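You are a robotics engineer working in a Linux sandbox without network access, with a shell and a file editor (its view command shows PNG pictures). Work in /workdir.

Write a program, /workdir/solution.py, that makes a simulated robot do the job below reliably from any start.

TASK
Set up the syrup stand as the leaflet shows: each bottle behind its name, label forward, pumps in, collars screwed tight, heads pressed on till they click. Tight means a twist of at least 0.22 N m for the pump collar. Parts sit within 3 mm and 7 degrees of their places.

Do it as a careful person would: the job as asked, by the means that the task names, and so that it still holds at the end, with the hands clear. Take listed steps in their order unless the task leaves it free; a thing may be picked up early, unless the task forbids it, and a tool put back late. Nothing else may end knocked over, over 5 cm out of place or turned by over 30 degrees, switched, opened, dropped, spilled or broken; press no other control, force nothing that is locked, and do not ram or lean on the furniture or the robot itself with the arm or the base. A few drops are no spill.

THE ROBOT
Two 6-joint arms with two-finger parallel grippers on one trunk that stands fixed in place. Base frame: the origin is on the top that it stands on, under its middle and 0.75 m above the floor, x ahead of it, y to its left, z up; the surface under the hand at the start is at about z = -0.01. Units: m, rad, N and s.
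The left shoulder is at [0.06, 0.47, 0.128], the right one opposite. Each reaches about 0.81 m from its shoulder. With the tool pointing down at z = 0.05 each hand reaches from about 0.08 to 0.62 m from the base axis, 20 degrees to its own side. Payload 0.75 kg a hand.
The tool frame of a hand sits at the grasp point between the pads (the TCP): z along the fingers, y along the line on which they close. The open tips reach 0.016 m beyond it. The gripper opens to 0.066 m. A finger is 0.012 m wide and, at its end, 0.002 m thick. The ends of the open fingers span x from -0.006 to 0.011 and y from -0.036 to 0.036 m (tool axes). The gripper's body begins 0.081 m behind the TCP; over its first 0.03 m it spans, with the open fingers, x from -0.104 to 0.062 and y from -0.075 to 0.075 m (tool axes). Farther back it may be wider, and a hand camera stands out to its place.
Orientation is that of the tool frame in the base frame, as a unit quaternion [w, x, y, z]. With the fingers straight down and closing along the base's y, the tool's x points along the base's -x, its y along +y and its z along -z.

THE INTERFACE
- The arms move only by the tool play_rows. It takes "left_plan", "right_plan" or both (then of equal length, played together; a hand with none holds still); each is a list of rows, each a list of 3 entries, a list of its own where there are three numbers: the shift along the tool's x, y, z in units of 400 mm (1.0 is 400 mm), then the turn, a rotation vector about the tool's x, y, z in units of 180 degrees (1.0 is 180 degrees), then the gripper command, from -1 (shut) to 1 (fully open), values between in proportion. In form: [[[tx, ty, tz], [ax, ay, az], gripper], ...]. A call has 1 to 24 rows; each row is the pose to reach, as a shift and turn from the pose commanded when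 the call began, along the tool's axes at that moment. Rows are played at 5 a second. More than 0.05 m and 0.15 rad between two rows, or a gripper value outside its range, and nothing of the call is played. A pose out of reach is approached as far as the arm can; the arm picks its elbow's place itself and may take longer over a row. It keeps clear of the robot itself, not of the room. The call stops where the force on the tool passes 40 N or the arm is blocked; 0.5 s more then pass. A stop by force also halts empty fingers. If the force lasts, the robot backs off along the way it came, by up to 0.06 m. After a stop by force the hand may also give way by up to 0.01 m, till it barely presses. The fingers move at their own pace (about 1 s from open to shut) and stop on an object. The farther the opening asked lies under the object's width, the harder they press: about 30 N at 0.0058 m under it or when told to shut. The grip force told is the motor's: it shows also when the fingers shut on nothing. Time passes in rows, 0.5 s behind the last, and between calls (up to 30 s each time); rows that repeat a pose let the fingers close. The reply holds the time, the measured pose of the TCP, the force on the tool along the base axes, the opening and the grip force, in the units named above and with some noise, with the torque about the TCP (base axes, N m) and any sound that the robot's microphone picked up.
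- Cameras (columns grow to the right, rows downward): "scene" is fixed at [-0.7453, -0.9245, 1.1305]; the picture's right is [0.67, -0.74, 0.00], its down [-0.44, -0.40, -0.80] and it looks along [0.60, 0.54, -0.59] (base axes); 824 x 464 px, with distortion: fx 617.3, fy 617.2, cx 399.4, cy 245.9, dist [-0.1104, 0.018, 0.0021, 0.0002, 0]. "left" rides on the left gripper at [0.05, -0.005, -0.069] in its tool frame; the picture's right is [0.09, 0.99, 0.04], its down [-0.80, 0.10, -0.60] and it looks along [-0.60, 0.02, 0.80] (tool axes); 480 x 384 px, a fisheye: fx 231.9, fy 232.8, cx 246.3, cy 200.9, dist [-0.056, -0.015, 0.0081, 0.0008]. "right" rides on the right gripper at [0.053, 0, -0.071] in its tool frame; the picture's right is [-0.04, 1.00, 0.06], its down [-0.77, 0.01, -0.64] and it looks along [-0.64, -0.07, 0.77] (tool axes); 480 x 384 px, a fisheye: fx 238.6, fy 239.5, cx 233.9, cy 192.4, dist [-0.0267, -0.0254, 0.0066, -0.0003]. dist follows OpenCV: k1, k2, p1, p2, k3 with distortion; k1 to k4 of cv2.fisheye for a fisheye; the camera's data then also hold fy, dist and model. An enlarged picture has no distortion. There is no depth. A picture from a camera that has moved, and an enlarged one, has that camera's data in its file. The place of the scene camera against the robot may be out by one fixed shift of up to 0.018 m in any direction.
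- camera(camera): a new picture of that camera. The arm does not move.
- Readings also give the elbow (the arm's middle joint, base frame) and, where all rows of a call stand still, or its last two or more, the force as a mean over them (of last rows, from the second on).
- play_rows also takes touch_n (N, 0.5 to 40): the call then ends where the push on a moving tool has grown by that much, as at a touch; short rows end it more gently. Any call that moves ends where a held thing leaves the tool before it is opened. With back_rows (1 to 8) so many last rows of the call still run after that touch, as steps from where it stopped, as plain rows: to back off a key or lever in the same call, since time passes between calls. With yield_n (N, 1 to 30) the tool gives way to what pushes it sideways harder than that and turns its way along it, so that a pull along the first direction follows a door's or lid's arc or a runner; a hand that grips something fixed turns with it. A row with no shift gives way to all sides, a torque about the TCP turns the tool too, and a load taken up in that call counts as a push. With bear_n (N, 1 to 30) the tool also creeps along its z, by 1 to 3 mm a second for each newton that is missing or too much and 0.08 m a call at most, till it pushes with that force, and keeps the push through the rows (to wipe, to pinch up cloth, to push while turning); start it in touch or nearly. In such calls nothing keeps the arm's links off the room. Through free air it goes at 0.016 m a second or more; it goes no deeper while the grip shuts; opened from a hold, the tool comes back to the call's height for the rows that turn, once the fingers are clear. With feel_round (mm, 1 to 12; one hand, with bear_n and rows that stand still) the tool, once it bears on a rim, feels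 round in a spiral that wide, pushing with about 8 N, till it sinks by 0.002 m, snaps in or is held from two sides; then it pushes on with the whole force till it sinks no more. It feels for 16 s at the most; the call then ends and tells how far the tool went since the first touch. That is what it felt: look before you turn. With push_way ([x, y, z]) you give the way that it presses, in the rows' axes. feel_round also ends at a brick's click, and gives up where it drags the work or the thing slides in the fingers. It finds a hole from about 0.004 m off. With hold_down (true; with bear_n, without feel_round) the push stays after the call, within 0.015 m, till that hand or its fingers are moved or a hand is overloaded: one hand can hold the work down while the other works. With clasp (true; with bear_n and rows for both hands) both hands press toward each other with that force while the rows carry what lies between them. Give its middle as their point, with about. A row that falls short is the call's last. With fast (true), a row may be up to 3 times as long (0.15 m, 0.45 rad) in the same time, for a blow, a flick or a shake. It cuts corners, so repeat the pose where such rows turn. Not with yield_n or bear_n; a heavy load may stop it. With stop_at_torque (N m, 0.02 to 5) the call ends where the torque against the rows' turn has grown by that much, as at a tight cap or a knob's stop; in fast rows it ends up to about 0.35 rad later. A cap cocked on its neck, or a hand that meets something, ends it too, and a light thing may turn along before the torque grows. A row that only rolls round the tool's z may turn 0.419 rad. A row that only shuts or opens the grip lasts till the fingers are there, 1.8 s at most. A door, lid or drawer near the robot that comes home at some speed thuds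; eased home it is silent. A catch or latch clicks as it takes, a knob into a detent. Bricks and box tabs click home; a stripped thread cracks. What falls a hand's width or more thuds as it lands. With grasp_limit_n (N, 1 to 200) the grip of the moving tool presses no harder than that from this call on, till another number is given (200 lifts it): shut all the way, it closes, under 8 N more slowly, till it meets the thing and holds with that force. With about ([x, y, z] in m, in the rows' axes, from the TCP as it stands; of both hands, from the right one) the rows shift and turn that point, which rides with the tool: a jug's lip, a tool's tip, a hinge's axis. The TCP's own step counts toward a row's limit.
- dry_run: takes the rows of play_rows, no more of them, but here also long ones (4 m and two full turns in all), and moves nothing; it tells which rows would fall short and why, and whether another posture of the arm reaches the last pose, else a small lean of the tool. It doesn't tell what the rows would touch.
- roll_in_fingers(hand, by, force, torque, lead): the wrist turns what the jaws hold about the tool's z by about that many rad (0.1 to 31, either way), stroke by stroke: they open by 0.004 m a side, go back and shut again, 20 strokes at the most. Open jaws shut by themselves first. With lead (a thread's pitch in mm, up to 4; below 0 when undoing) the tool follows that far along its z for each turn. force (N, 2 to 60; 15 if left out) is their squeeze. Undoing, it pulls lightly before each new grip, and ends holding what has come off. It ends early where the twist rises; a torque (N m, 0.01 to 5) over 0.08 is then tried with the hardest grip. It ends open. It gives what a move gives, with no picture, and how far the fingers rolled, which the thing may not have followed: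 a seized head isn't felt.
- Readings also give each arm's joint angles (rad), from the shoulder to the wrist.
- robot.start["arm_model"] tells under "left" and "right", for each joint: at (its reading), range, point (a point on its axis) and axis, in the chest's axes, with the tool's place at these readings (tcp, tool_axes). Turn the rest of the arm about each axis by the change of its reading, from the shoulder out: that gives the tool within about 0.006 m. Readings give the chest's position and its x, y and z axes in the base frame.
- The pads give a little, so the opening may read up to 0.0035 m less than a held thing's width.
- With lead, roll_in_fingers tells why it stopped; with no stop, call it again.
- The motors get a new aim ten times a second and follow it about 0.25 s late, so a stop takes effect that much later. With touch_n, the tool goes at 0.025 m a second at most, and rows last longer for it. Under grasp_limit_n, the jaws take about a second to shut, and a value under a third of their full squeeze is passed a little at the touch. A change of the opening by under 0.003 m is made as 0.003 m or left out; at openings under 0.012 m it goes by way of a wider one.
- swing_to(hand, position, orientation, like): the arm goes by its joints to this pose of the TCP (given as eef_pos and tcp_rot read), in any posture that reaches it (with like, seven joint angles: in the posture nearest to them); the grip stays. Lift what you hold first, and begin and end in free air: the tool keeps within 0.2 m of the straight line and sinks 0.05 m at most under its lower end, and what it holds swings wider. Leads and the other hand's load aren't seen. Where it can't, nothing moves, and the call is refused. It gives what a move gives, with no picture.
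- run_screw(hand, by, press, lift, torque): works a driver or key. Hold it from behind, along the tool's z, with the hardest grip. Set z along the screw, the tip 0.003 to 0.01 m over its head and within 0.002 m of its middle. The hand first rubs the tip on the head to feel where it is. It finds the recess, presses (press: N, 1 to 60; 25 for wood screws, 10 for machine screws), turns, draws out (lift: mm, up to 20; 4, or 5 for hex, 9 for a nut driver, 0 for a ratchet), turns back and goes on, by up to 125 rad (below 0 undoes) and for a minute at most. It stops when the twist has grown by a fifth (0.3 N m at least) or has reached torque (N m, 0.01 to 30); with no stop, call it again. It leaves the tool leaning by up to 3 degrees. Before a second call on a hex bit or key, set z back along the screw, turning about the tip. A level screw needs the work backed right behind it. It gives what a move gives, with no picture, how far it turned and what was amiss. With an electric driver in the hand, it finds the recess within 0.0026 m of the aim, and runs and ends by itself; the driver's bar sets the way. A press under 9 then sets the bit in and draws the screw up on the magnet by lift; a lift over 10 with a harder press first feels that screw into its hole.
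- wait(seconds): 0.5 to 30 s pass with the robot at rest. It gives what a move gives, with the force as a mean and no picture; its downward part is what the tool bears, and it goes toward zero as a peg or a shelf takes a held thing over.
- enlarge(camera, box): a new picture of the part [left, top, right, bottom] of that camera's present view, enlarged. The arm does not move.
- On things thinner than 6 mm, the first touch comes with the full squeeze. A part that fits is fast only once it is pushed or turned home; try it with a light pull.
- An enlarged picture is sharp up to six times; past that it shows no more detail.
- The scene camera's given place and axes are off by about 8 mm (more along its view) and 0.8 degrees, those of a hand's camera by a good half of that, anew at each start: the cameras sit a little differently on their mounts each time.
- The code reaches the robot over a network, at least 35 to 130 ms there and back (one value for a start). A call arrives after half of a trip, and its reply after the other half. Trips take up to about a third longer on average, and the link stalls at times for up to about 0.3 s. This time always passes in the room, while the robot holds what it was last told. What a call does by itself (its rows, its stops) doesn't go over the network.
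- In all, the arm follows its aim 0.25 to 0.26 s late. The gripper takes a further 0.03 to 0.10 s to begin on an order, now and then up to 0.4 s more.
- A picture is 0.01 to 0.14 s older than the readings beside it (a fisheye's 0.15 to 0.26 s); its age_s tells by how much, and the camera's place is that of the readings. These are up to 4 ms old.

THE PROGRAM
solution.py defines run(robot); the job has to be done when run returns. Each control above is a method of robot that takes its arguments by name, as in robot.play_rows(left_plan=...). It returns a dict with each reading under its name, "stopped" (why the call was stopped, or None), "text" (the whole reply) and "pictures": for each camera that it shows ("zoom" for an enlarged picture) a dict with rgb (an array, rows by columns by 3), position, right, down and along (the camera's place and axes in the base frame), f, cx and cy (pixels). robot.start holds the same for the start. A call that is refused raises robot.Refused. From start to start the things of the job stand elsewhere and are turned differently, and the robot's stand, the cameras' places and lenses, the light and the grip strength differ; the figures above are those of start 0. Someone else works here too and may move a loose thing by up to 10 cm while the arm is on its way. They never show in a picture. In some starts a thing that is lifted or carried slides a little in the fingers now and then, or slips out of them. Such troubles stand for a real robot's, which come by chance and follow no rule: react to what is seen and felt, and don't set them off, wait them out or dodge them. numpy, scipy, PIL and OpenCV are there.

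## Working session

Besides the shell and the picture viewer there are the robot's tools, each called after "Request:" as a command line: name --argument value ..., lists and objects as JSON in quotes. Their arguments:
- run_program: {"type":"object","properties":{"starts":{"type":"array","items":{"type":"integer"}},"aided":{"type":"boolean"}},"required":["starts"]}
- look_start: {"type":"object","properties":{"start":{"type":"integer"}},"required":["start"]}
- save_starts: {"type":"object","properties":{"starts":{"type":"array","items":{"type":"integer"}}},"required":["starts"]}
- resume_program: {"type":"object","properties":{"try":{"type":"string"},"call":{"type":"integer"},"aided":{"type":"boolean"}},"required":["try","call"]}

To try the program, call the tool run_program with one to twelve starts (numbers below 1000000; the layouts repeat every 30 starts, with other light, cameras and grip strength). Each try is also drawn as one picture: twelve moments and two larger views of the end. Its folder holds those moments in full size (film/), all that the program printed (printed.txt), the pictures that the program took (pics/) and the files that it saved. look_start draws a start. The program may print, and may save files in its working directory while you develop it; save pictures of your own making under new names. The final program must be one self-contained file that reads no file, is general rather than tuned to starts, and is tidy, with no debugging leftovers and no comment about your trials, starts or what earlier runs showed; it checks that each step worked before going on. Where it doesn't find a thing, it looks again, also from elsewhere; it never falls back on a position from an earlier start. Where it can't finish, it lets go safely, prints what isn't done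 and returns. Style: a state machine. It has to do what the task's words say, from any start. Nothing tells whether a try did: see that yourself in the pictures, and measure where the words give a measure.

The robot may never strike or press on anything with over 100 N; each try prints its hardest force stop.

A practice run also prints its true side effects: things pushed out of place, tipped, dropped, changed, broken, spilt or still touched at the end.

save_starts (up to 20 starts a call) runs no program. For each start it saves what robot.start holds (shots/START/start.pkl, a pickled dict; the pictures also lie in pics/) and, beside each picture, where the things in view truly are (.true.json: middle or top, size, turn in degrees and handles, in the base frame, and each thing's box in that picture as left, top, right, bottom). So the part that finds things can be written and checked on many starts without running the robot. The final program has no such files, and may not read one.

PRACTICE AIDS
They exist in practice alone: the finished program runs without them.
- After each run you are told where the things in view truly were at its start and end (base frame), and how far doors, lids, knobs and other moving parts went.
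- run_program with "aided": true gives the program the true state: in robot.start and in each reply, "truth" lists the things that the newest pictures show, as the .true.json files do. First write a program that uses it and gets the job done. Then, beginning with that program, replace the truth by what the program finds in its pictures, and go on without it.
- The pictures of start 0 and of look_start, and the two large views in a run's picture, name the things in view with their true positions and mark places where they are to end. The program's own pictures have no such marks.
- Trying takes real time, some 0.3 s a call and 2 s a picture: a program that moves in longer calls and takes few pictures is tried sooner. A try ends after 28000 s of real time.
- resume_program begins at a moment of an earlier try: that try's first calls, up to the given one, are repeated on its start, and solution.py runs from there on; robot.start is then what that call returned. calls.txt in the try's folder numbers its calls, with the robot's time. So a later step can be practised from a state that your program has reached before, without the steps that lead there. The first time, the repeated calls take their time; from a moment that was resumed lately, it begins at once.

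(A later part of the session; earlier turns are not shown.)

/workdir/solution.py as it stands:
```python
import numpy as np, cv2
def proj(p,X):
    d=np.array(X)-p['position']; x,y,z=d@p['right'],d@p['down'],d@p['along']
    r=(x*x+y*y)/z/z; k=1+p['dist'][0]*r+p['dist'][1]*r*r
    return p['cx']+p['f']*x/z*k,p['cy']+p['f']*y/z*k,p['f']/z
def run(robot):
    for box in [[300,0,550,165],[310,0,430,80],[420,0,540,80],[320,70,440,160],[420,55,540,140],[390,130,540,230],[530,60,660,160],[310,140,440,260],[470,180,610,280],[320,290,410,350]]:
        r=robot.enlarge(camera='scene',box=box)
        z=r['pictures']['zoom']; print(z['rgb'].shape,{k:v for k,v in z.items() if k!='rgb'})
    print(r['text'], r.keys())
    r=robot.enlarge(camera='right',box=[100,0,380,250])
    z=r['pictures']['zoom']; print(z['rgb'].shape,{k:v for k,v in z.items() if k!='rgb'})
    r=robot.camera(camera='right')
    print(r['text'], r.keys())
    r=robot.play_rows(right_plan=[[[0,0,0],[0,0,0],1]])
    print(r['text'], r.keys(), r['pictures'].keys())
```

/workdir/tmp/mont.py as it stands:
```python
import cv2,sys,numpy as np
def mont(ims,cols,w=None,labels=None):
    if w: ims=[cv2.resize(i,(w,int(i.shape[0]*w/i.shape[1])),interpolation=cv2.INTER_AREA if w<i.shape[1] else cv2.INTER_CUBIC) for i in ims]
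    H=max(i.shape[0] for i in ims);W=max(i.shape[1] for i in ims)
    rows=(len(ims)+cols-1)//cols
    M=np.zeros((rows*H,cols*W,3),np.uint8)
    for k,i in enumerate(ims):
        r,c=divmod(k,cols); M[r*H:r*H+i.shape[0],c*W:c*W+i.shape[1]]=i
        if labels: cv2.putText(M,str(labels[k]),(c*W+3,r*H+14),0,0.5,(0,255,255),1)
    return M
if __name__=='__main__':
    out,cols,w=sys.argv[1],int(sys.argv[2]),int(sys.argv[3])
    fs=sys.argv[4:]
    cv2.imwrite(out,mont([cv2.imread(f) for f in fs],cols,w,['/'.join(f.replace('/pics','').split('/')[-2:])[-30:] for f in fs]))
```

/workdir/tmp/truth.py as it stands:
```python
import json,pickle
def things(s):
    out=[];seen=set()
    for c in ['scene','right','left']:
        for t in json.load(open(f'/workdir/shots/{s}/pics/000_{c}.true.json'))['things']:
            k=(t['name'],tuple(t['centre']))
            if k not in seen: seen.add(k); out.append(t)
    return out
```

View /workdir/tmp/a.png

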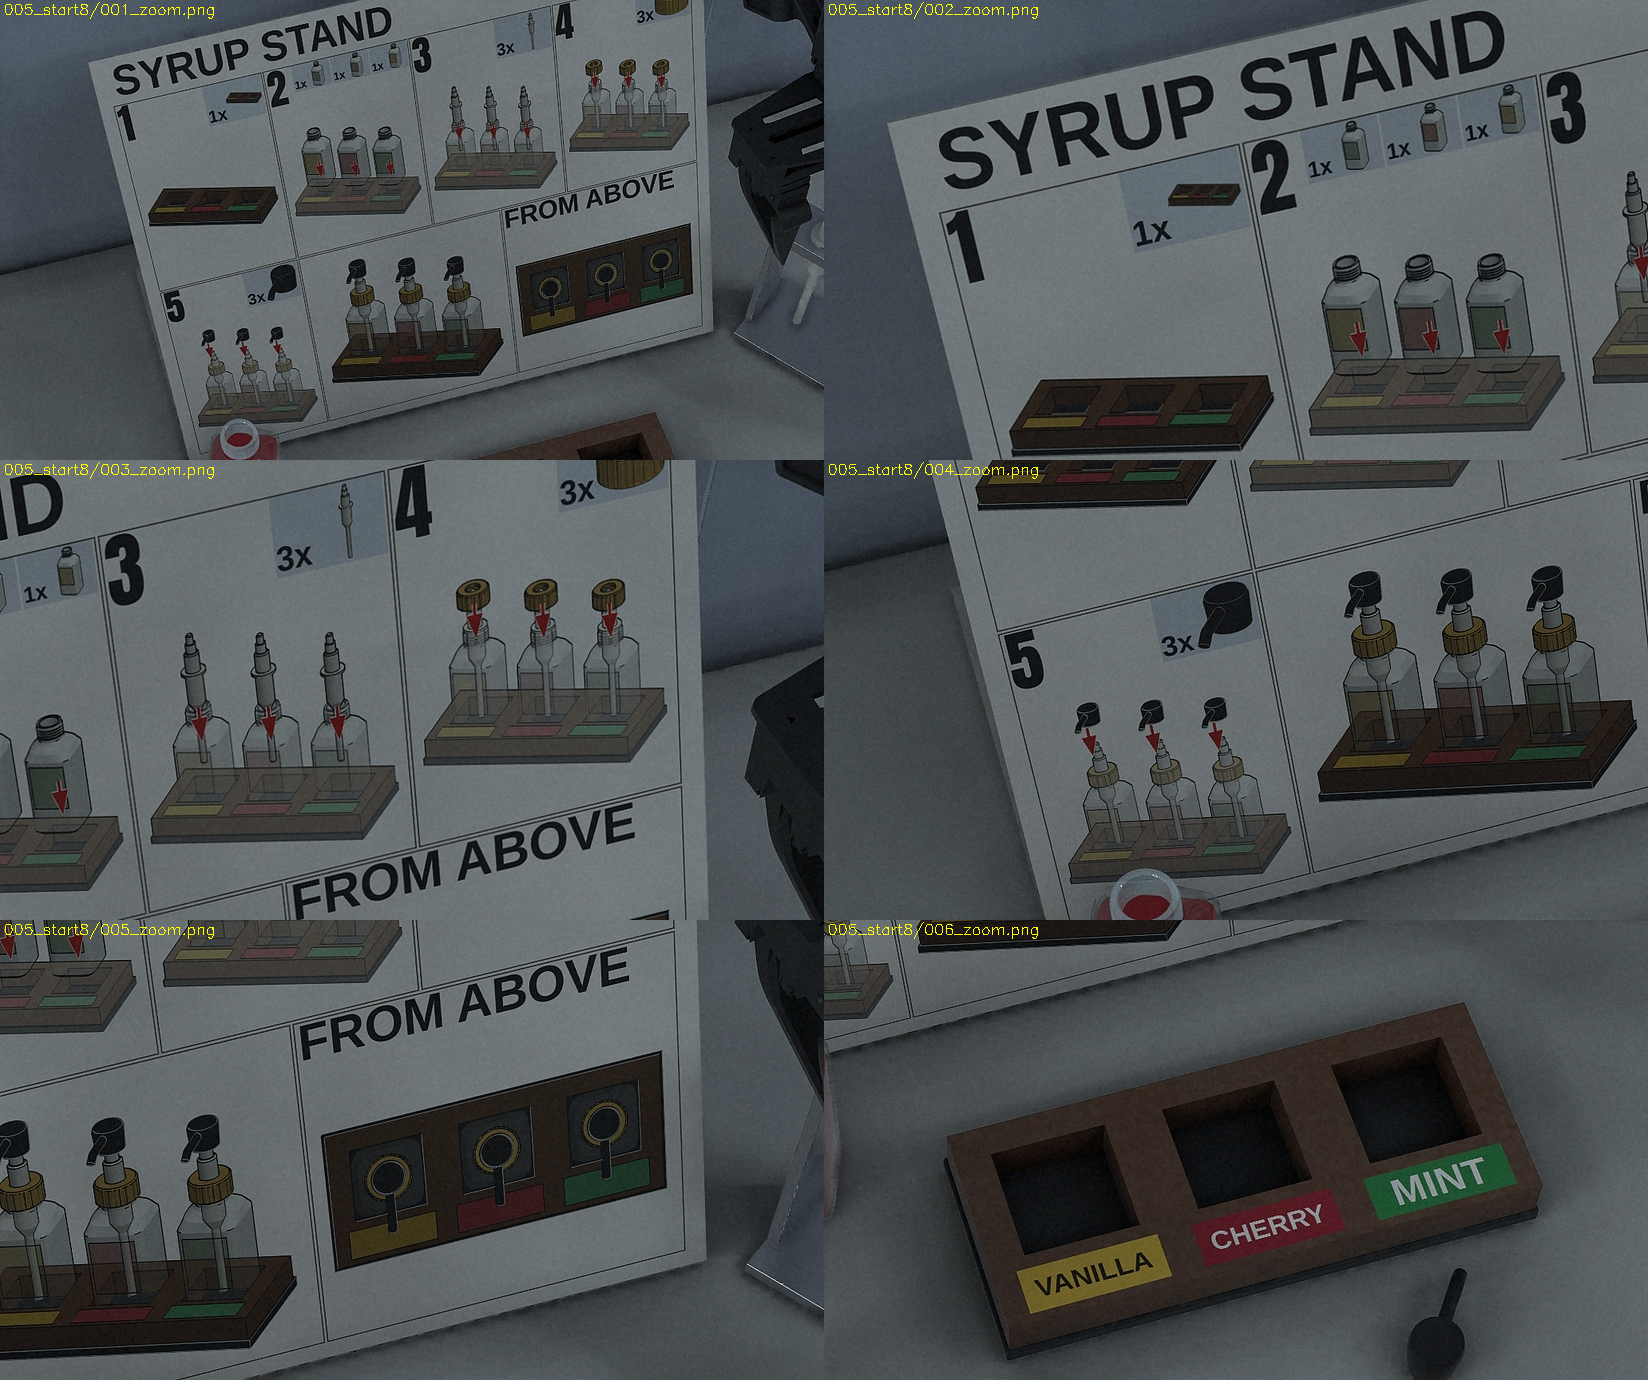

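View /workdir/tmp/b.png

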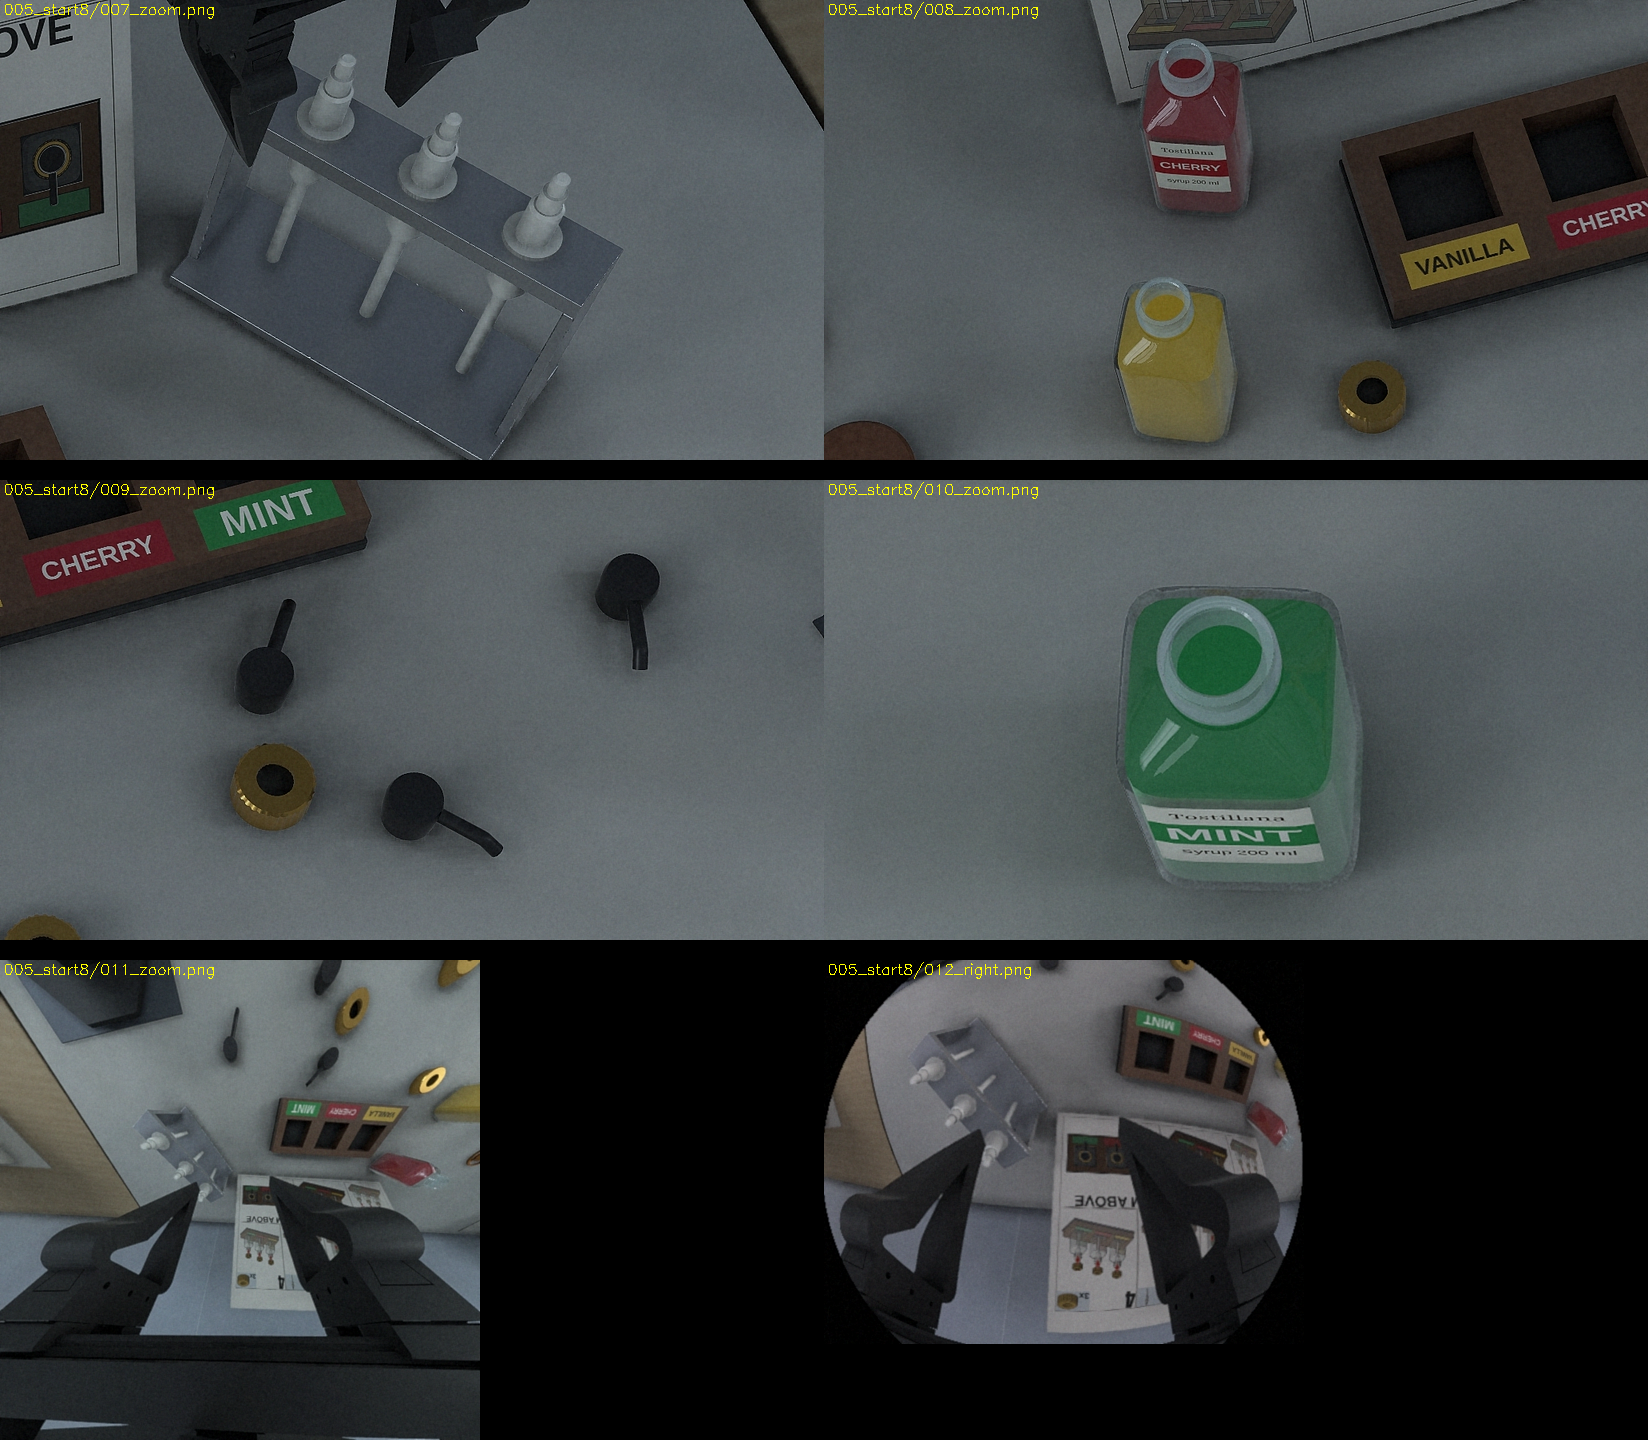

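```bash
mkdir -p /workdir/dev && cd /workdir
cat > dev/kin.py <<'E'
import numpy as np
from scipy.spatial.transform import Rotation as Rot

DOWN = np.diag([-1.0, 1.0, -1.0])
JOINTS = [0, 1, 3, 4, 5, 6]


def rotm(v):
    v = np.asarray(v, float)
    a = np.sqrt(v @ v)
    if a < 1e-12:
        return np.eye(3)
    x, y, z = v / a
    K = np.array([[0, -z, y], [z, 0, -x], [-y, x, 0]])
    return np.eye(3) + np.sin(a) * K + (1 - np.cos(a)) * K @ K


def rotv(R):
    return Rot.from_matrix(R).as_rotvec()


def rz(a):
    return rotm([0, 0, a])


def quat_to_matrix(q):
    return Rot.from_quat([q[1], q[2], q[3], q[0]]).as_matrix()


def tool_rot(yaw, tilt=0.0, tilt_dir=None):
    """camera looks along yaw; fingers lean by tilt toward tilt_dir"""
    d = yaw if tilt_dir is None else tilt_dir
    return rotm(np.array([np.sin(d), -np.cos(d), 0]) * tilt) @ rz(yaw) @ DOWN


class Chain:
    def __init__(self, model, chest):
        self.at = np.array(model['at'])[JOINTS]
        self.range = np.array(model['range'])[JOINTS]
        self.point = np.array(model['point'])[JOINTS] + chest
        self.axis = np.array(model['axis'])[JOINTS]
        self.axis /= np.linalg.norm(self.axis, axis=1)[:, None]
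        self.tcp = np.array(model['tcp']) + chest
        u, _, vt = np.linalg.svd(np.array(model['tool_axes']).T)
        self.rot = u @ vt

    def fk(self, q, full=False):
        R, t = np.eye(3), np.zeros(3)
        pts, axs = [], []
        for p, a, d in zip(self.point, self.axis, q - self.at):
            pts.append(R @ p + t)
            axs.append(R @ a)
            Q = rotm(a * d)
            t = t + R @ (p - Q @ p)
            R = R @ Q
        if full:
            return R @ self.tcp + t, R @ self.rot, np.array(pts), np.array(axs)
        return R @ self.tcp + t, R @ self.rot

    def ik(self, p, R, q, iters=30):
        q = np.array(q, float)
        for _ in range(iters):
            p0, R0, pts, axs = self.fk(q, True)
            e = np.r_[p - p0, 0.3 * rotv(R @ R0.T)]
            if e @ e < 1e-9:
                break
            J = np.vstack([np.cross(axs, p0 - pts).T, 0.3 * axs.T])
            dq = np.linalg.solve(J.T @ J + 1e-5 * np.eye(6), J.T @ e)
            q = np.clip(q + dq * min(1, 0.4 / np.abs(dq).max()), self.range[:, 0], self.range[:, 1])
        return q, np.sqrt(e @ e)
E
cat > dev/exp_base.py <<'E'
import pickle, time
LOG=[]
class Bot:
    def __init__(s,robot):
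        s.robot=robot; s.r=robot.start; s.n=0
        s.chain={h:Chain(robot.start['arm_model'][h],np.array(robot.start['chest position'])) for h in ('left','right')}
        s.grip={'left':1,'right':1}
        LOG.append(('start',{},s.strip(robot.start)))
    def strip(s,r):
        r=dict(r); r['pictures']={k:{a:b for a,b in v.items() if a!='rgb'} for k,v in r['pictures'].items()}; return r
    def call(s,name,**kw):
        s.n+=1
        r=getattr(s.robot,name)(**kw)
        LOG.append((name,kw,s.strip(r)))
        if 'time_s' in r: s.r=r
        return r
    def pose(s,h): return np.array(s.r[h+'_eef_pos']),quat_to_matrix(s.r[h+'_tcp_rot'])
    def q(s,h): return np.array(s.r[h+'_joint angles'])[JOINTS]
    def step(s,h,dp,dr=(0,0,0),speed=0.04,hold=0,**kw):
        p0,R0=s.pose(h); d=R0.T@np.array(dp); w=R0.T@np.array(dr)
        n=int(max(np.linalg.norm(d)/speed,np.linalg.norm(w)/0.14))+1
        rows=[[list(d*(i+1)/n/0.4),list(w*(i+1)/n/np.pi),s.grip[h]] for i in range(n)]
        rows+= [rows[-1]]*hold
        return s.call('play_rows',**{h+'_plan':rows[:24]},**kw)
    def move(s,h,p,R,**kw):
        p0,R0=s.pose(h)
        return s.step(h,np.array(p)-p0,rotv(R@R0.T),**kw)
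    def save(s): pickle.dump(LOG,open('log.pkl','wb'))
E
cat > dev/exp1.py <<'E'
def run(robot):
    np.set_printoptions(precision=4,suppress=True,linewidth=200)
    b=Bot(robot); rng=np.random.default_rng(1)
    S=np.array([t['centre'] for t in robot.start['truth'] if t['name']=='syrup stand'][0])
    try:
        for h,sg in (('left',1),('right',-1)): b.move(h,[0.3,0.42*sg,0.27],tool_rot(0))
        p=b.call('camera',camera='scene')['pictures']['scene']
        for X,hw in ((S,.14),(S+[.2,0,.12],.25),(S+[-.05,0,0],.3)):
            d=X-p['position']; x,y,z=d@p['right'],d@p['down'],d@p['along']; u,v,hh=p['cx']+p['f']*x/z,p['cy']+p['f']*y/z,hw*p['f']/z
            b.call('enlarge',camera='scene',box=[int(max(0,u-hh)),int(max(0,v-hh*.7)),int(min(824,u+hh)),int(min(464,v+hh*.7))])
        for h,sg in (('left',1),('right',-1)):
            sh=np.array([.06,.47*sg]); k=0
            while k<36:
                P=np.array([rng.uniform(.15,.36),S[1]+sg*rng.uniform(-.1,.28),rng.uniform(.185,.27)])
                az=np.arctan2(*(P[:2]-sh)[::-1]); to=np.arctan2(*(S[:2]+[.08,0]-P[:2])[::-1])
                R=tool_rot(to+rng.uniform(-.8,.8),rng.uniform(-.2,.7),az+rng.uniform(-.7,.7))
                q,e=b.chain[h].ik(P,R,b.q(h))
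                if e>1e-3 or q[2]<.45 or abs(q[3])>1.2 or q[4]<.4: continue
                if np.linalg.norm(rotv(R@b.pose(h)[1].T))>2: continue
                d=R.T@(S+[0,0,.015]-P)-[.05,0,-.07]; d/=np.linalg.norm(d)
                if d@[-.62,0,.785]<np.cos(.6): continue
                k+=1
                t0=time.time()
                r=b.move(h,P,R,hold=2); p1,R1=b.pose(h); pf,Rf=b.chain[h].fk(b.q(h))
                t1=time.time()
                b.call('camera',camera=h)
                print(h,k,r['stopped'],(p1-P)*1e3,np.degrees(rotv(R1@R.T)).round(2),'fk',((pf-p1)*1e3).round(1),np.degrees(rotv(Rf@R1.T)).round(2),r[h+'_contact_force'],round(t1-t0,2),round(time.time()-t1,2))
            for box in ([160,100,320,240],[200,150,280,220],[140,0,340,150],[100,50,380,300]):
                z=b.call('enlarge',camera=h,box=box)['pictures']['zoom']; print(box,z['rgb'].shape,z['f'],z['cx'],z['cy'],z['along'])
            b.move(h,[0.3,0.42*sg,0.27],tool_rot(0))
    finally:
        b.save()
E
cat dev/kin.py dev/exp_base.py dev/exp1.py > solution.py
```

```text
(no output)
```

Request:
run_program --starts '[3,9,16]' --aided true

```text
start 3: the program ran to its end; ended at 194 s after 160 calls; force stops 0; side effects: none; picture: runs/006_start3/film.png
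truly, at the start (base frame, m): vanilla syrup bottle middle [0.29, 0.27, 0.053], turned -102.0 degrees; syrup pump middle [0.278, -0.299, 0.079], turned -62.0 degrees; cherry syrup bottle middle [0.173, 0.076, 0.053], turned -65.0 degrees; syrup pump middle [0.33, -0.314, 0.079], turned 72.0 degrees; mint syrup bottle middle [0.435, 0.22, 0.053], turned 38.0 degrees; syrup pump middle [0.382, -0.329, 0.079], turned -140.0 degrees; pump collar middle [0.278, 0.193, 0.001], turned -98.0 degrees; pump head middle [0.215, -0.071, 0.003], turned -138.0 degrees; pump collar middle [0.279, 0.103, 0.001], turned -103.0 degrees; pump head middle [0.325, -0.194, 0.003], turned -54.0 degrees; pump collar middle [0.271, 0.035, 0.001], turned -91.0 degrees; pump head middle [0.186, -0.19, 0.003], turned -119.0 degrees; pump holder middle [0.33, -0.314, 0.052], turned -16.0 degrees; syrup stand leaflet middle [0.566, -0.135, 0.125], turned -96.0 degrees; syrup stand middle [0.392, -0.023, 0.009], turned -98.0 degrees; wooden hopper lid middle [0.332, 0.394, 0.003], turned -43.0 degrees
truly, at the end (base frame, m): vanilla syrup bottle middle [0.29, 0.27, 0.053], turned -102.0 degrees; syrup pump middle [0.278, -0.299, 0.079], turned -62.0 degrees; cherry syrup bottle middle [0.173, 0.076, 0.053], turned -65.0 degrees; syrup pump middle [0.33, -0.314, 0.079], turned 72.0 degrees; mint syrup bottle middle [0.435, 0.22, 0.053], turned 38.0 degrees; syrup pump middle [0.382, -0.329, 0.079], turned -140.0 degrees; pump collar middle [0.278, 0.193, 0.001], turned -98.0 degrees; pump head middle [0.215, -0.071, 0.003], turned -138.0 degrees; pump collar middle [0.279, 0.103, 0.001], turned -103.0 degrees; pump head middle [0.325, -0.194, 0.003], turned -54.0 degrees; pump collar middle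 [0.271, 0.035, 0.001], turned -91.0 degrees; pump head middle [0.186, -0.19, 0.003], turned -119.0 degrees; pump holder middle [0.33, -0.314, 0.052], turned -16.0 degrees; wooden hopper lid middle [0.332, 0.394, 0.003], turned -43.0 degrees; bean hopper middle [0.385, 0.478, 0.018], turned -117.0 degrees; rubber bellows middle [0.284, 0.529, 0.009], turned -89.0 degrees
] [-4.3, -8.9, -4.6] 1.05 0.57
right 20 None [ 2.2597  3.2891 -5.7014] [-0.72  0.04 -0.35] fk [-0.1  0.  -0.4] [-0.08  0.06 -0.05] [2.9, 7.3, 3.1] 0.78 0.53
right 21 None [-3.1601  1.0985 -1.1933] [-0.14 -0.05 -0.3 ] fk [-0.4 -0.1 -0.6] [ 0.   -0.02  0.02] [0.2, 8.1, 2.3] 1.0 0.55
right 22 None [ 1.9979 -5.0241  4.3043] [ 0.94 -0.18  0.15] fk [-0.3  0.   0.6] [ 0.02 -0.01 -0.03] [-4.6, -6.8, -3.2] 0.89 0.77
right 23 None [ 2.2478  4.6335 -5.2327] [-0.71  0.2   0.29] fk [ 0.6 -0.1  0. ] [-0.02 -0.09  0.05] [2.0, 7.1, 0.8] 1.15 0.56
right 24 None [-3.8771 -1.4985  5.2492] [ 0.67  0.14 -0.46] fk [-0.3  0.2  0.3] [ 0.05 -0.1   0.1 ] [2.0, 4.1, 3.0] 1.44 0.59
right 25 None [ 1.0426 -5.1844 -1.3611] [-0.4  -0.81  0.49] fk [-0.1 -0.2 -0.4] [ 0.04  0.09 -0.13] [-1.2, -4.8, -2.7] 0.92 0.56
right 26 None [ 1.2287  3.985  -4.1705] [-0.22  0.66 -0.38] fk [-0.4 -0.4 -0.8] [-0.11  0.18 -0.01] [2.8, 5.8, 2.1] 1.3 0.58
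right 27 None [ 0.3175 -0.0962  1.9336] [ 0.96 -0.3   0.36] fk [-0.3 -0.2 -0.5] [-0.02  0.   -0.01] [2.4, 3.4, 1.6] 0.94 0.56
right 28 None [-0.5822 -1.6336 -1.4748] [-0.26  0.24 -0.1 ] fk [-0.7 -0.1 -0.6] [0.   0.12 0.12] [2.5, 2.5, 2.2] 1.07 0.55
right 29 None [0.7598 0.2004 2.9576] [ 0.59 -0.62  0.15] fk [-0.5 -0.1  0.4] [ 0.01 -0.09  0.04] [2.1, 2.6, 2.2] 1.04 0.76
right 30 None [-2.7769 -2.6814 -6.8442] [-0.49  0.66 -0.2 ] fk [-0.  -0.  -0.1] [-0.09  0.08 -0.07] [-4.4, -2.5, -3.5] 1.05 0.55
right 31 None [-0.6282  1.917   3.6688] [0.2  0.38 0.1 ] fk [-0.2  0.2 -0.2] [-0.03 -0.03  0.13] [-3.4, -2.2, -3.2] 0.67 0.53
right 32 None [ 1.7461  0.6164 -1.3175] [-0.53 -0.43 -0.04] fk [ 0.2 -0.4 -0.2] [ 0.02 -0.06  0.04] [-5.3, -7.3, -3.3] 1.04 0.54
right 33 None [ 0.2641 -0.8023 -0.3323] [-0.35 -0.36 -0.04] fk [-0.1 -0.2 -0.2] [-0.02 -0.09  0.06] [-2.1, -8.4, -3.9] 1.01 0.54
right 34 None [-0.2703  2.7211 -4.0145] [ 0.18  0.26 -0.19] fk [-0.2 -0.4  0.2] [-0.02 -0.04  0.06] [1.1, 5.5, 2.8] 1.37 0.79
right 35 None [ 1.522  -3.4684  0.2637] [ 0.19 -0.02  0.39] fk [ 0.4 -0.3 -0.4] [-0.08 -0.03 -0.06] [-4.6, -5.2, -3.4] 1.31 0.54
right 36 None [-0.541   0.507  -0.6931] [-0.18  0.02 -0.06] fk [ 0.  -0.2  0.5] [ 0.03 -0.06 -0.05] [-1.7, -6.1, -2.5] 1.02 0.55
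[160, 100, 320, 240] (480, 480, 3) 621.0 262.1 307.9 [ 0.6174  0.3309 -0.7137]
[200, 150, 280, 220] (480, 480, 3) 1355.1 280.6 279.4 [ 0.6174  0.3309 -0.7137]
[140, 0, 340, 150] (480, 480, 3) 362.5 259.7 505.0 [ 0.6174  0.3309 -0.7137]
[100, 50, 380, 300] (480, 480, 3) 280.4 256.2 276.5 [ 0.6174  0.3309 -0.7137]

start 9: the program ran to its end; ended at 190 s after 160 calls; force stops 0; side effects: none; picture: runs/006_start9/film.png
truly, at the start (base frame, m): vanilla syrup bottle middle [0.223, 0.15, 0.051], turned -75.0 degrees; syrup pump middle [0.277, -0.358, 0.076], turned 76.0 degrees; cherry syrup bottle middle [0.382, 0.114, 0.051], turned -24.0 degrees; syrup pump middle [0.319, -0.388, 0.076], turned 135.0 degrees; mint syrup bottle middle [0.375, 0.241, 0.051], turned 6.0 degrees; syrup pump middle [0.362, -0.418, 0.076], turned -57.0 degrees; pump collar middle [0.301, 0.138, 0.001], turned -122.0 degrees; pump head middle [0.216, -0.023, 0.003], turned -93.0 degrees; pump collar middle [0.29, -0.006, 0.001], turned -71.0 degrees; pump head middle [0.325, -0.269, 0.003], turned -90.0 degrees; pump collar middle [0.293, 0.065, 0.001], turned -53.0 degrees; pump head middle [0.215, -0.155, 0.003], turned -116.0 degrees; pump holder middle [0.319, -0.388, 0.05], turned -35.0 degrees; syrup stand middle [0.375, -0.072, 0.008], turned -94.0 degrees; syrup stand leaflet middle [0.573, -0.134, 0.125], turned -90.0 degrees; wooden hopper lid middle [0.317, 0.362, 0.003], turned -112.0 degrees
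truly, at the end (base frame, m): vanilla syrup bottle middle [0.223, 0.15, 0.051], turned -75.0 degrees; syrup pump middle [0.277, -0.358, 0.076], turned 76.0 degrees; cherry syrup bottle middle [0.382, 0.114, 0.051], turned -24.0 degrees; syrup pump middle [0.319, -0.388, 0.076], turned 135.0 degrees; mint syrup bottle middle [0.375, 0.241, 0.051], turned 6.0 degrees; syrup pump middle [0.362, -0.418, 0.076], turned -57.0 degrees; pump collar middle [0.301, 0.138, 0.001], turned -122.0 degrees; pump head middle [0.216, -0.023, 0.003], turned -93.0 degrees; pump collar middle [0.29, -0.006, 0.001], turned -71.0 degrees; pump head middle [0.325, -0.269, 0.003], turned -90.0 degrees; pump collar middle [0.293, 0.065, 0.001], turned -53.0 degrees; pump head middle [0.215, -0.155, 0.003], turned -116.0 degrees; pump holder middle [0.319, -0.388, 0.05], turned -35.0 degrees; rubber bellows middle [0.326, 0.463, 0.01], turned -110.0 degrees; wooden hopper lid middle [0.317, 0.362, 0.003], turned -112.0 degrees; copper grounds spout middle [0.299, 0.53, 0.011], turned -98.0 degrees
.09 -0.13] [0.8, 0.1, 2.8] 1.05 0.49
right 20 None [ 3.0598  0.0004 -1.7424] [-0.5  -0.27 -0.21] fk [0.1 0.1 0.1] [ 0.12 -0.02 -0.13] [2.5, 1.7, 1.2] 1.0 0.53
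right 21 None [-2.2769 -1.5814 -2.0442] [ 0.05  0.39 -0.04] fk [0.4 0.  0. ] [-0.07  0.01  0.01] [-3.0, -2.7, -3.0] 1.02 0.72
right 22 None [-0.0282  0.917   0.2688] [ 0.25  0.28 -0.09] fk [ 0.5 -0.1 -0.1] [ 0.01 -0.   -0.01] [-3.7, -2.0, -3.0] 0.64 0.56
right 23 None [ 0.8461 -1.7836 -0.3175] [-0.61 -0.46  0.11] fk [0.  0.2 0.6] [ 0.07  0.   -0.04] [-3.3, -3.9, -1.5] 1.03 0.52
right 24 None [ 3.2641 -2.5023  1.3677] [-0.4  -0.48  0.1 ] fk [ 0.6 -0.1  0. ] [-0.1   0.09 -0.05] [-1.8, -5.3, -0.8] 1.0 0.51
right 25 None [-3.5703  4.6211 -4.1145] [ 0.18  0.56 -0.36] fk [-0.1  0.2 -0.3] [-0.04  0.15 -0.09] [-0.6, 4.8, 2.1] 1.37 0.72
right 26 None [-1.078  -0.8684  0.4637] [ 0.62 -0.07  0.52] fk [ 0.2  0.1 -0.1] [-0.03  0.07  0.08] [-3.2, -3.1, -2.1] 1.28 0.49
right 27 None [-0.741  -2.093   1.6069] [-0.74 -0.24 -0.06] fk [-0.1  0.   0.1] [-0.07  0.01 -0.08] [-1.3, -4.5, -1.6] 0.99 0.51
right 28 None [ 3.0072  4.3954 -5.6468] [-0.64  0.14 -0.04] fk [ 0.4 -0.1  0.5] [ 0.07 -0.09 -0.04] [2.4, 6.0, 2.6] 0.96 0.57
right 29 None [ 0.4761 -0.1212 -0.1731] [ 1.47  0.51 -0.46] fk [0.2 0.2 0.6] [-0.05 -0.08  0.07] [2.2, 1.4, 0.5] 1.22 0.85
right 30 None [-0.8876 -4.2926 -1.7675] [-0.58 -0.35  0.11] fk [ 0.2 -0.2  0.5] [-0.03  0.02  0.03] [-1.2, -4.3, -2.4] 0.94 0.61
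right 31 None [-0.3761  3.9889  0.3076] [-0.19  0.4   0.06] fk [-0.1  0.4  0.2] [ 0.13 -0.03  0.03] [1.3, 3.7, 2.3] 0.97 0.57
right 32 None [-1.1549 -1.4123 -1.8118] [ 0.94 -0.4   0.18] fk [-0.1  0.   0.1] [ 0.01  0.02 -0.03] [-2.0, -1.9, -1.7] 1.14 0.53
right 33 None [-0.1079 -0.5611  2.63  ] [-0.25 -0.13 -0.21] fk [0.  0.3 0.2] [ 0.09 -0.13 -0.02] [0.0, 0.6, 1.9] 0.95 0.82
right 34 None [ 1.0318 -1.1668  0.1953] [-0.17 -0.32  0.29] fk [0.2 0.2 0.3] [0.01 0.06 0.02] [0.7, -0.8, 2.3] 1.59 0.56
right 35 None [-0.3208  1.9341 -1.5295] [ 0.3   0.37 -0.44] fk [ 0.2 -0.1 -0.2] [-0.14  0.09 -0.02] [1.3, 1.9, -0.3] 1.16 0.52
right 36 None [-0.9778 -0.8389 -0.7273] [-0.68 -0.33  0.39] fk [ 0.4 -0.2  0.4] [-0.04  0.02 -0.11] [-2.3, -9.2, -3.7] 1.71 0.83
[160, 100, 320, 240] (480, 480, 3) 632.9 229.7 303.5 [ 0.3535 -0.5421 -0.7623]
[200, 150, 280, 220] (480, 480, 3) 1373.9 220.8 271.7 [ 0.3535 -0.5421 -0.7623]
[140, 0, 340, 150] (480, 480, 3) 377.3 230.7 501.3 [ 0.3535 -0.5421 -0.7623]
[100, 50, 380, 300] (480, 480, 3) 290.1 232.4 272.9 [ 0.3535 -0.5421 -0.7623]

start 16: the program ran to its end; ended at 190 s after 160 calls; force stops 0; side effects: none; picture: runs/006_start16/film.png
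truly, at the start (base frame, m): vanilla syrup bottle middle [0.303, 0.315, 0.058], turned 87.0 degrees; syrup pump middle [0.343, -0.26, 0.084], turned -66.0 degrees; cherry syrup bottle middle [0.385, 0.211, 0.058], turned -93.0 degrees; syrup pump middle [0.394, -0.275, 0.084], turned 157.0 degrees; mint syrup bottle middle [0.199, 0.146, 0.058], turned -70.0 degrees; syrup pump middle [0.445, -0.291, 0.084], turned 65.0 degrees; pump collar middle [0.187, -0.148, 0.007], turned 57.0 degrees; pump head middle [0.317, -0.042, 0.01], turned 89.0 degrees; pump collar middle [0.282, 0.077, 0.007], turned -80.0 degrees; pump head middle [0.243, -0.058, 0.01], turned -65.0 degrees; pump collar middle [0.282, 0.003, 0.007], turned -102.0 degrees; pump head middle [0.29, 0.149, 0.01], turned -28.0 degrees; pump holder middle [0.394, -0.275, 0.057], turned -17.0 degrees; syrup stand middle [0.417, 0.025, 0.015], turned -91.0 degrees; syrup stand leaflet middle [0.607, 0.166, 0.132], turned -89.0 degrees; wooden hopper lid middle [0.318, 0.423, 0.009], turned -54.0 degrees
truly, at the end (base frame, m): vanilla syrup bottle middle [0.303, 0.315, 0.058], turned 87.0 degrees; syrup pump middle [0.343, -0.26, 0.084], turned -66.0 degrees; cherry syrup bottle middle [0.385, 0.211, 0.058], turned -93.0 degrees; syrup pump middle [0.394, -0.275, 0.084], turned 157.0 degrees; mint syrup bottle middle [0.199, 0.146, 0.058], turned -70.0 degrees; syrup pump middle [0.445, -0.291, 0.084], turned 65.0 degrees; pump collar middle [0.187, -0.148, 0.007], turned 57.0 degrees; pump head middle [0.317, -0.042, 0.01], turned 89.0 degrees; pump collar middle [0.282, 0.077, 0.007], turned -80.0 degrees; pump head middle [0.243, -0.058, 0.01], turned -65.0 degrees; pump collar middle [0.282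, 0.003, 0.007], turned -102.0 degrees; pump head middle [0.29, 0.149, 0.01], turned -28.0 degrees; wooden hopper lid middle [0.318, 0.423, 0.009], turned -54.0 degrees; timer knob middle [0.259, 0.47, 0.008], turned -79.0 degrees; pump holder middle [0.394, -0.275, 0.057], turned -17.0 degrees; rubber bellows middle [0.316, 0.54, 0.017], turned -60.0 degrees
0.03 -0.05] [3.6, 3.6, 1.1] 1.53 0.59
right 20 None [ 0.3472 -1.9756 -0.4972] [-0.33 -0.52 -0.28] fk [-0.4 -0.1  0.5] [ 0.11 -0.    0.  ] [-2.4, -6.0, -3.0] 1.28 0.77
right 21 None [ 0.2105  2.8993 -5.1413] [-0.57  0.4   0.07] fk [ 0.  -0.  -0.4] [ 0.04  0.1  -0.06] [3.5, 5.8, 1.0] 1.1 0.52
right 22 None [-1.5185 -1.8579  9.3766] [ 0.77 -0.5   0.28] fk [-0.3 -0.1  0.2] [0.01 0.02 0.01] [1.4, 1.2, 2.9] 1.33 0.57
right 23 None [-0.0403 -0.8109 -2.2014] [-0.2   0.25 -0.21] fk [ 0.  -0.1 -0.1] [-0.09  0.02  0.01] [-2.5, -7.6, -4.6] 0.9 0.77
right 24 None [-0.5601  2.1985  0.3067] [ 0.19  0.18 -0.47] fk [-0.3  0.2  0.5] [ 0.08  0.02 -0.01] [0.1, 1.2, 1.7] 0.99 0.52
right 25 None [1.7979 0.9759 0.2043] [-0.27  0.14  0.16] fk [ 0.  -0.1  0. ] [ 0.14 -0.01 -0.1 ] [-4.4, -8.7, -3.4] 0.94 0.55
right 26 None [  1.2478   1.5335 -10.1327] [-0.96  0.25  0.33] fk [ 0.  -0.1  0. ] [-0.1  -0.06 -0.13] [3.2, 8.8, 2.2] 1.19 0.57
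right 27 None [-2.8771  0.0015  6.2492] [ 0.67 -0.39 -0.07] fk [-0.4  0.1  0.3] [ 0.13 -0.02  0.12] [1.5, 4.3, 2.0] 1.33 0.86
right 28 None [ 1.0426 -6.2844 -1.0611] [ 0.26 -0.24 -0.07] fk [-0.8 -0.1 -0.2] [ 0.01 -0.02  0.  ] [-0.7, -6.1, -2.4] 0.91 0.62
right 29 None [ 1.9287  7.285  -4.2705] [-0.52  0.56  0.02] fk [ 0.  -0.6 -0. ] [-0.01  0.07 -0.09] [2.5, 5.3, 1.9] 1.18 0.56
right 30 None [-0.8825 -0.1962  4.7336] [ 0.91 -0.54  0.34] fk [-0.7  0.2 -0.2] [0.06 0.06 0.06] [1.1, 4.9, 0.7] 0.93 0.54
right 31 None [-1.4822 -3.5336 -1.5748] [-0.15  0.65 -0.22] fk [-0.4 -0.4  0.2] [-0.09 -0.03  0.08] [2.8, 1.8, 1.2] 1.1 0.86
right 32 None [ 2.4598 -0.1996  0.7576] [ 0.29 -0.54  0.21] fk [-0.7  0.1 -0. ] [-0.01 -0.02 -0.03] [2.3, 2.8, 0.5] 1.02 0.62
right 33 None [-0.9769 -1.0814 -2.7442] [-0.35  0.24 -0.54] fk [-0.7  0.2 -0. ] [ 0.04  0.11 -0.03] [-3.3, -3.9, -3.8] 1.0 0.57
right 34 None [-3.7282  2.617   1.1688] [0.37 0.27 0.08] fk [-0.1 -0.   0.1] [-0.04 -0.04 -0.02] [-3.3, -3.4, -3.5] 0.65 0.54
right 35 None [ 3.6461 -2.8836 -1.4175] [-0.4  -0.27  0.32] fk [0.2 0.  0.4] [ 0.05 -0.04 -0.06] [-5.6, -9.0, -3.9] 1.04 0.55
right 36 None [2.1641 0.3977 1.5677] [-0.43 -0.57  0.04] fk [ 0.  -0.1 -0. ] [-0.08  0.07 -0.03] [-1.7, -10.4, -3.9] 1.04 0.74
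[160, 100, 320, 240] (480, 480, 3) 591.6 192.2 290.5 [ 0.5648 -0.0244 -0.8249]
[200, 150, 280, 220] (480, 480, 3) 1287.3 151.8 244.1 [ 0.5648 -0.0244 -0.8249]
[140, 0, 340, 150] (480, 480, 3) 346.6 197.0 496.8 [ 0.5648 -0.0244 -0.8249]
[100, 50, 380, 300] (480, 480, 3) 266.6 204.4 264.8 [ 0.5648 -0.0244 -0.8249]
```

```bash
cd /workdir; D=runs/006_start3/pics; ls $D | grep zoom.png; python3 tmp/mont.py tmp/a.png 4 0 $(ls $D/*left.png | sed -n '2,5p') $(ls $D/*zoom.png | tail -8)
```

```text
004_zoom.png
005_zoom.png
006_zoom.png
094_zoom.png
095_zoom.png
096_zoom.png
097_zoom.png
182_zoom.png
183_zoom.png
184_zoom.png
185_zoom.png
```

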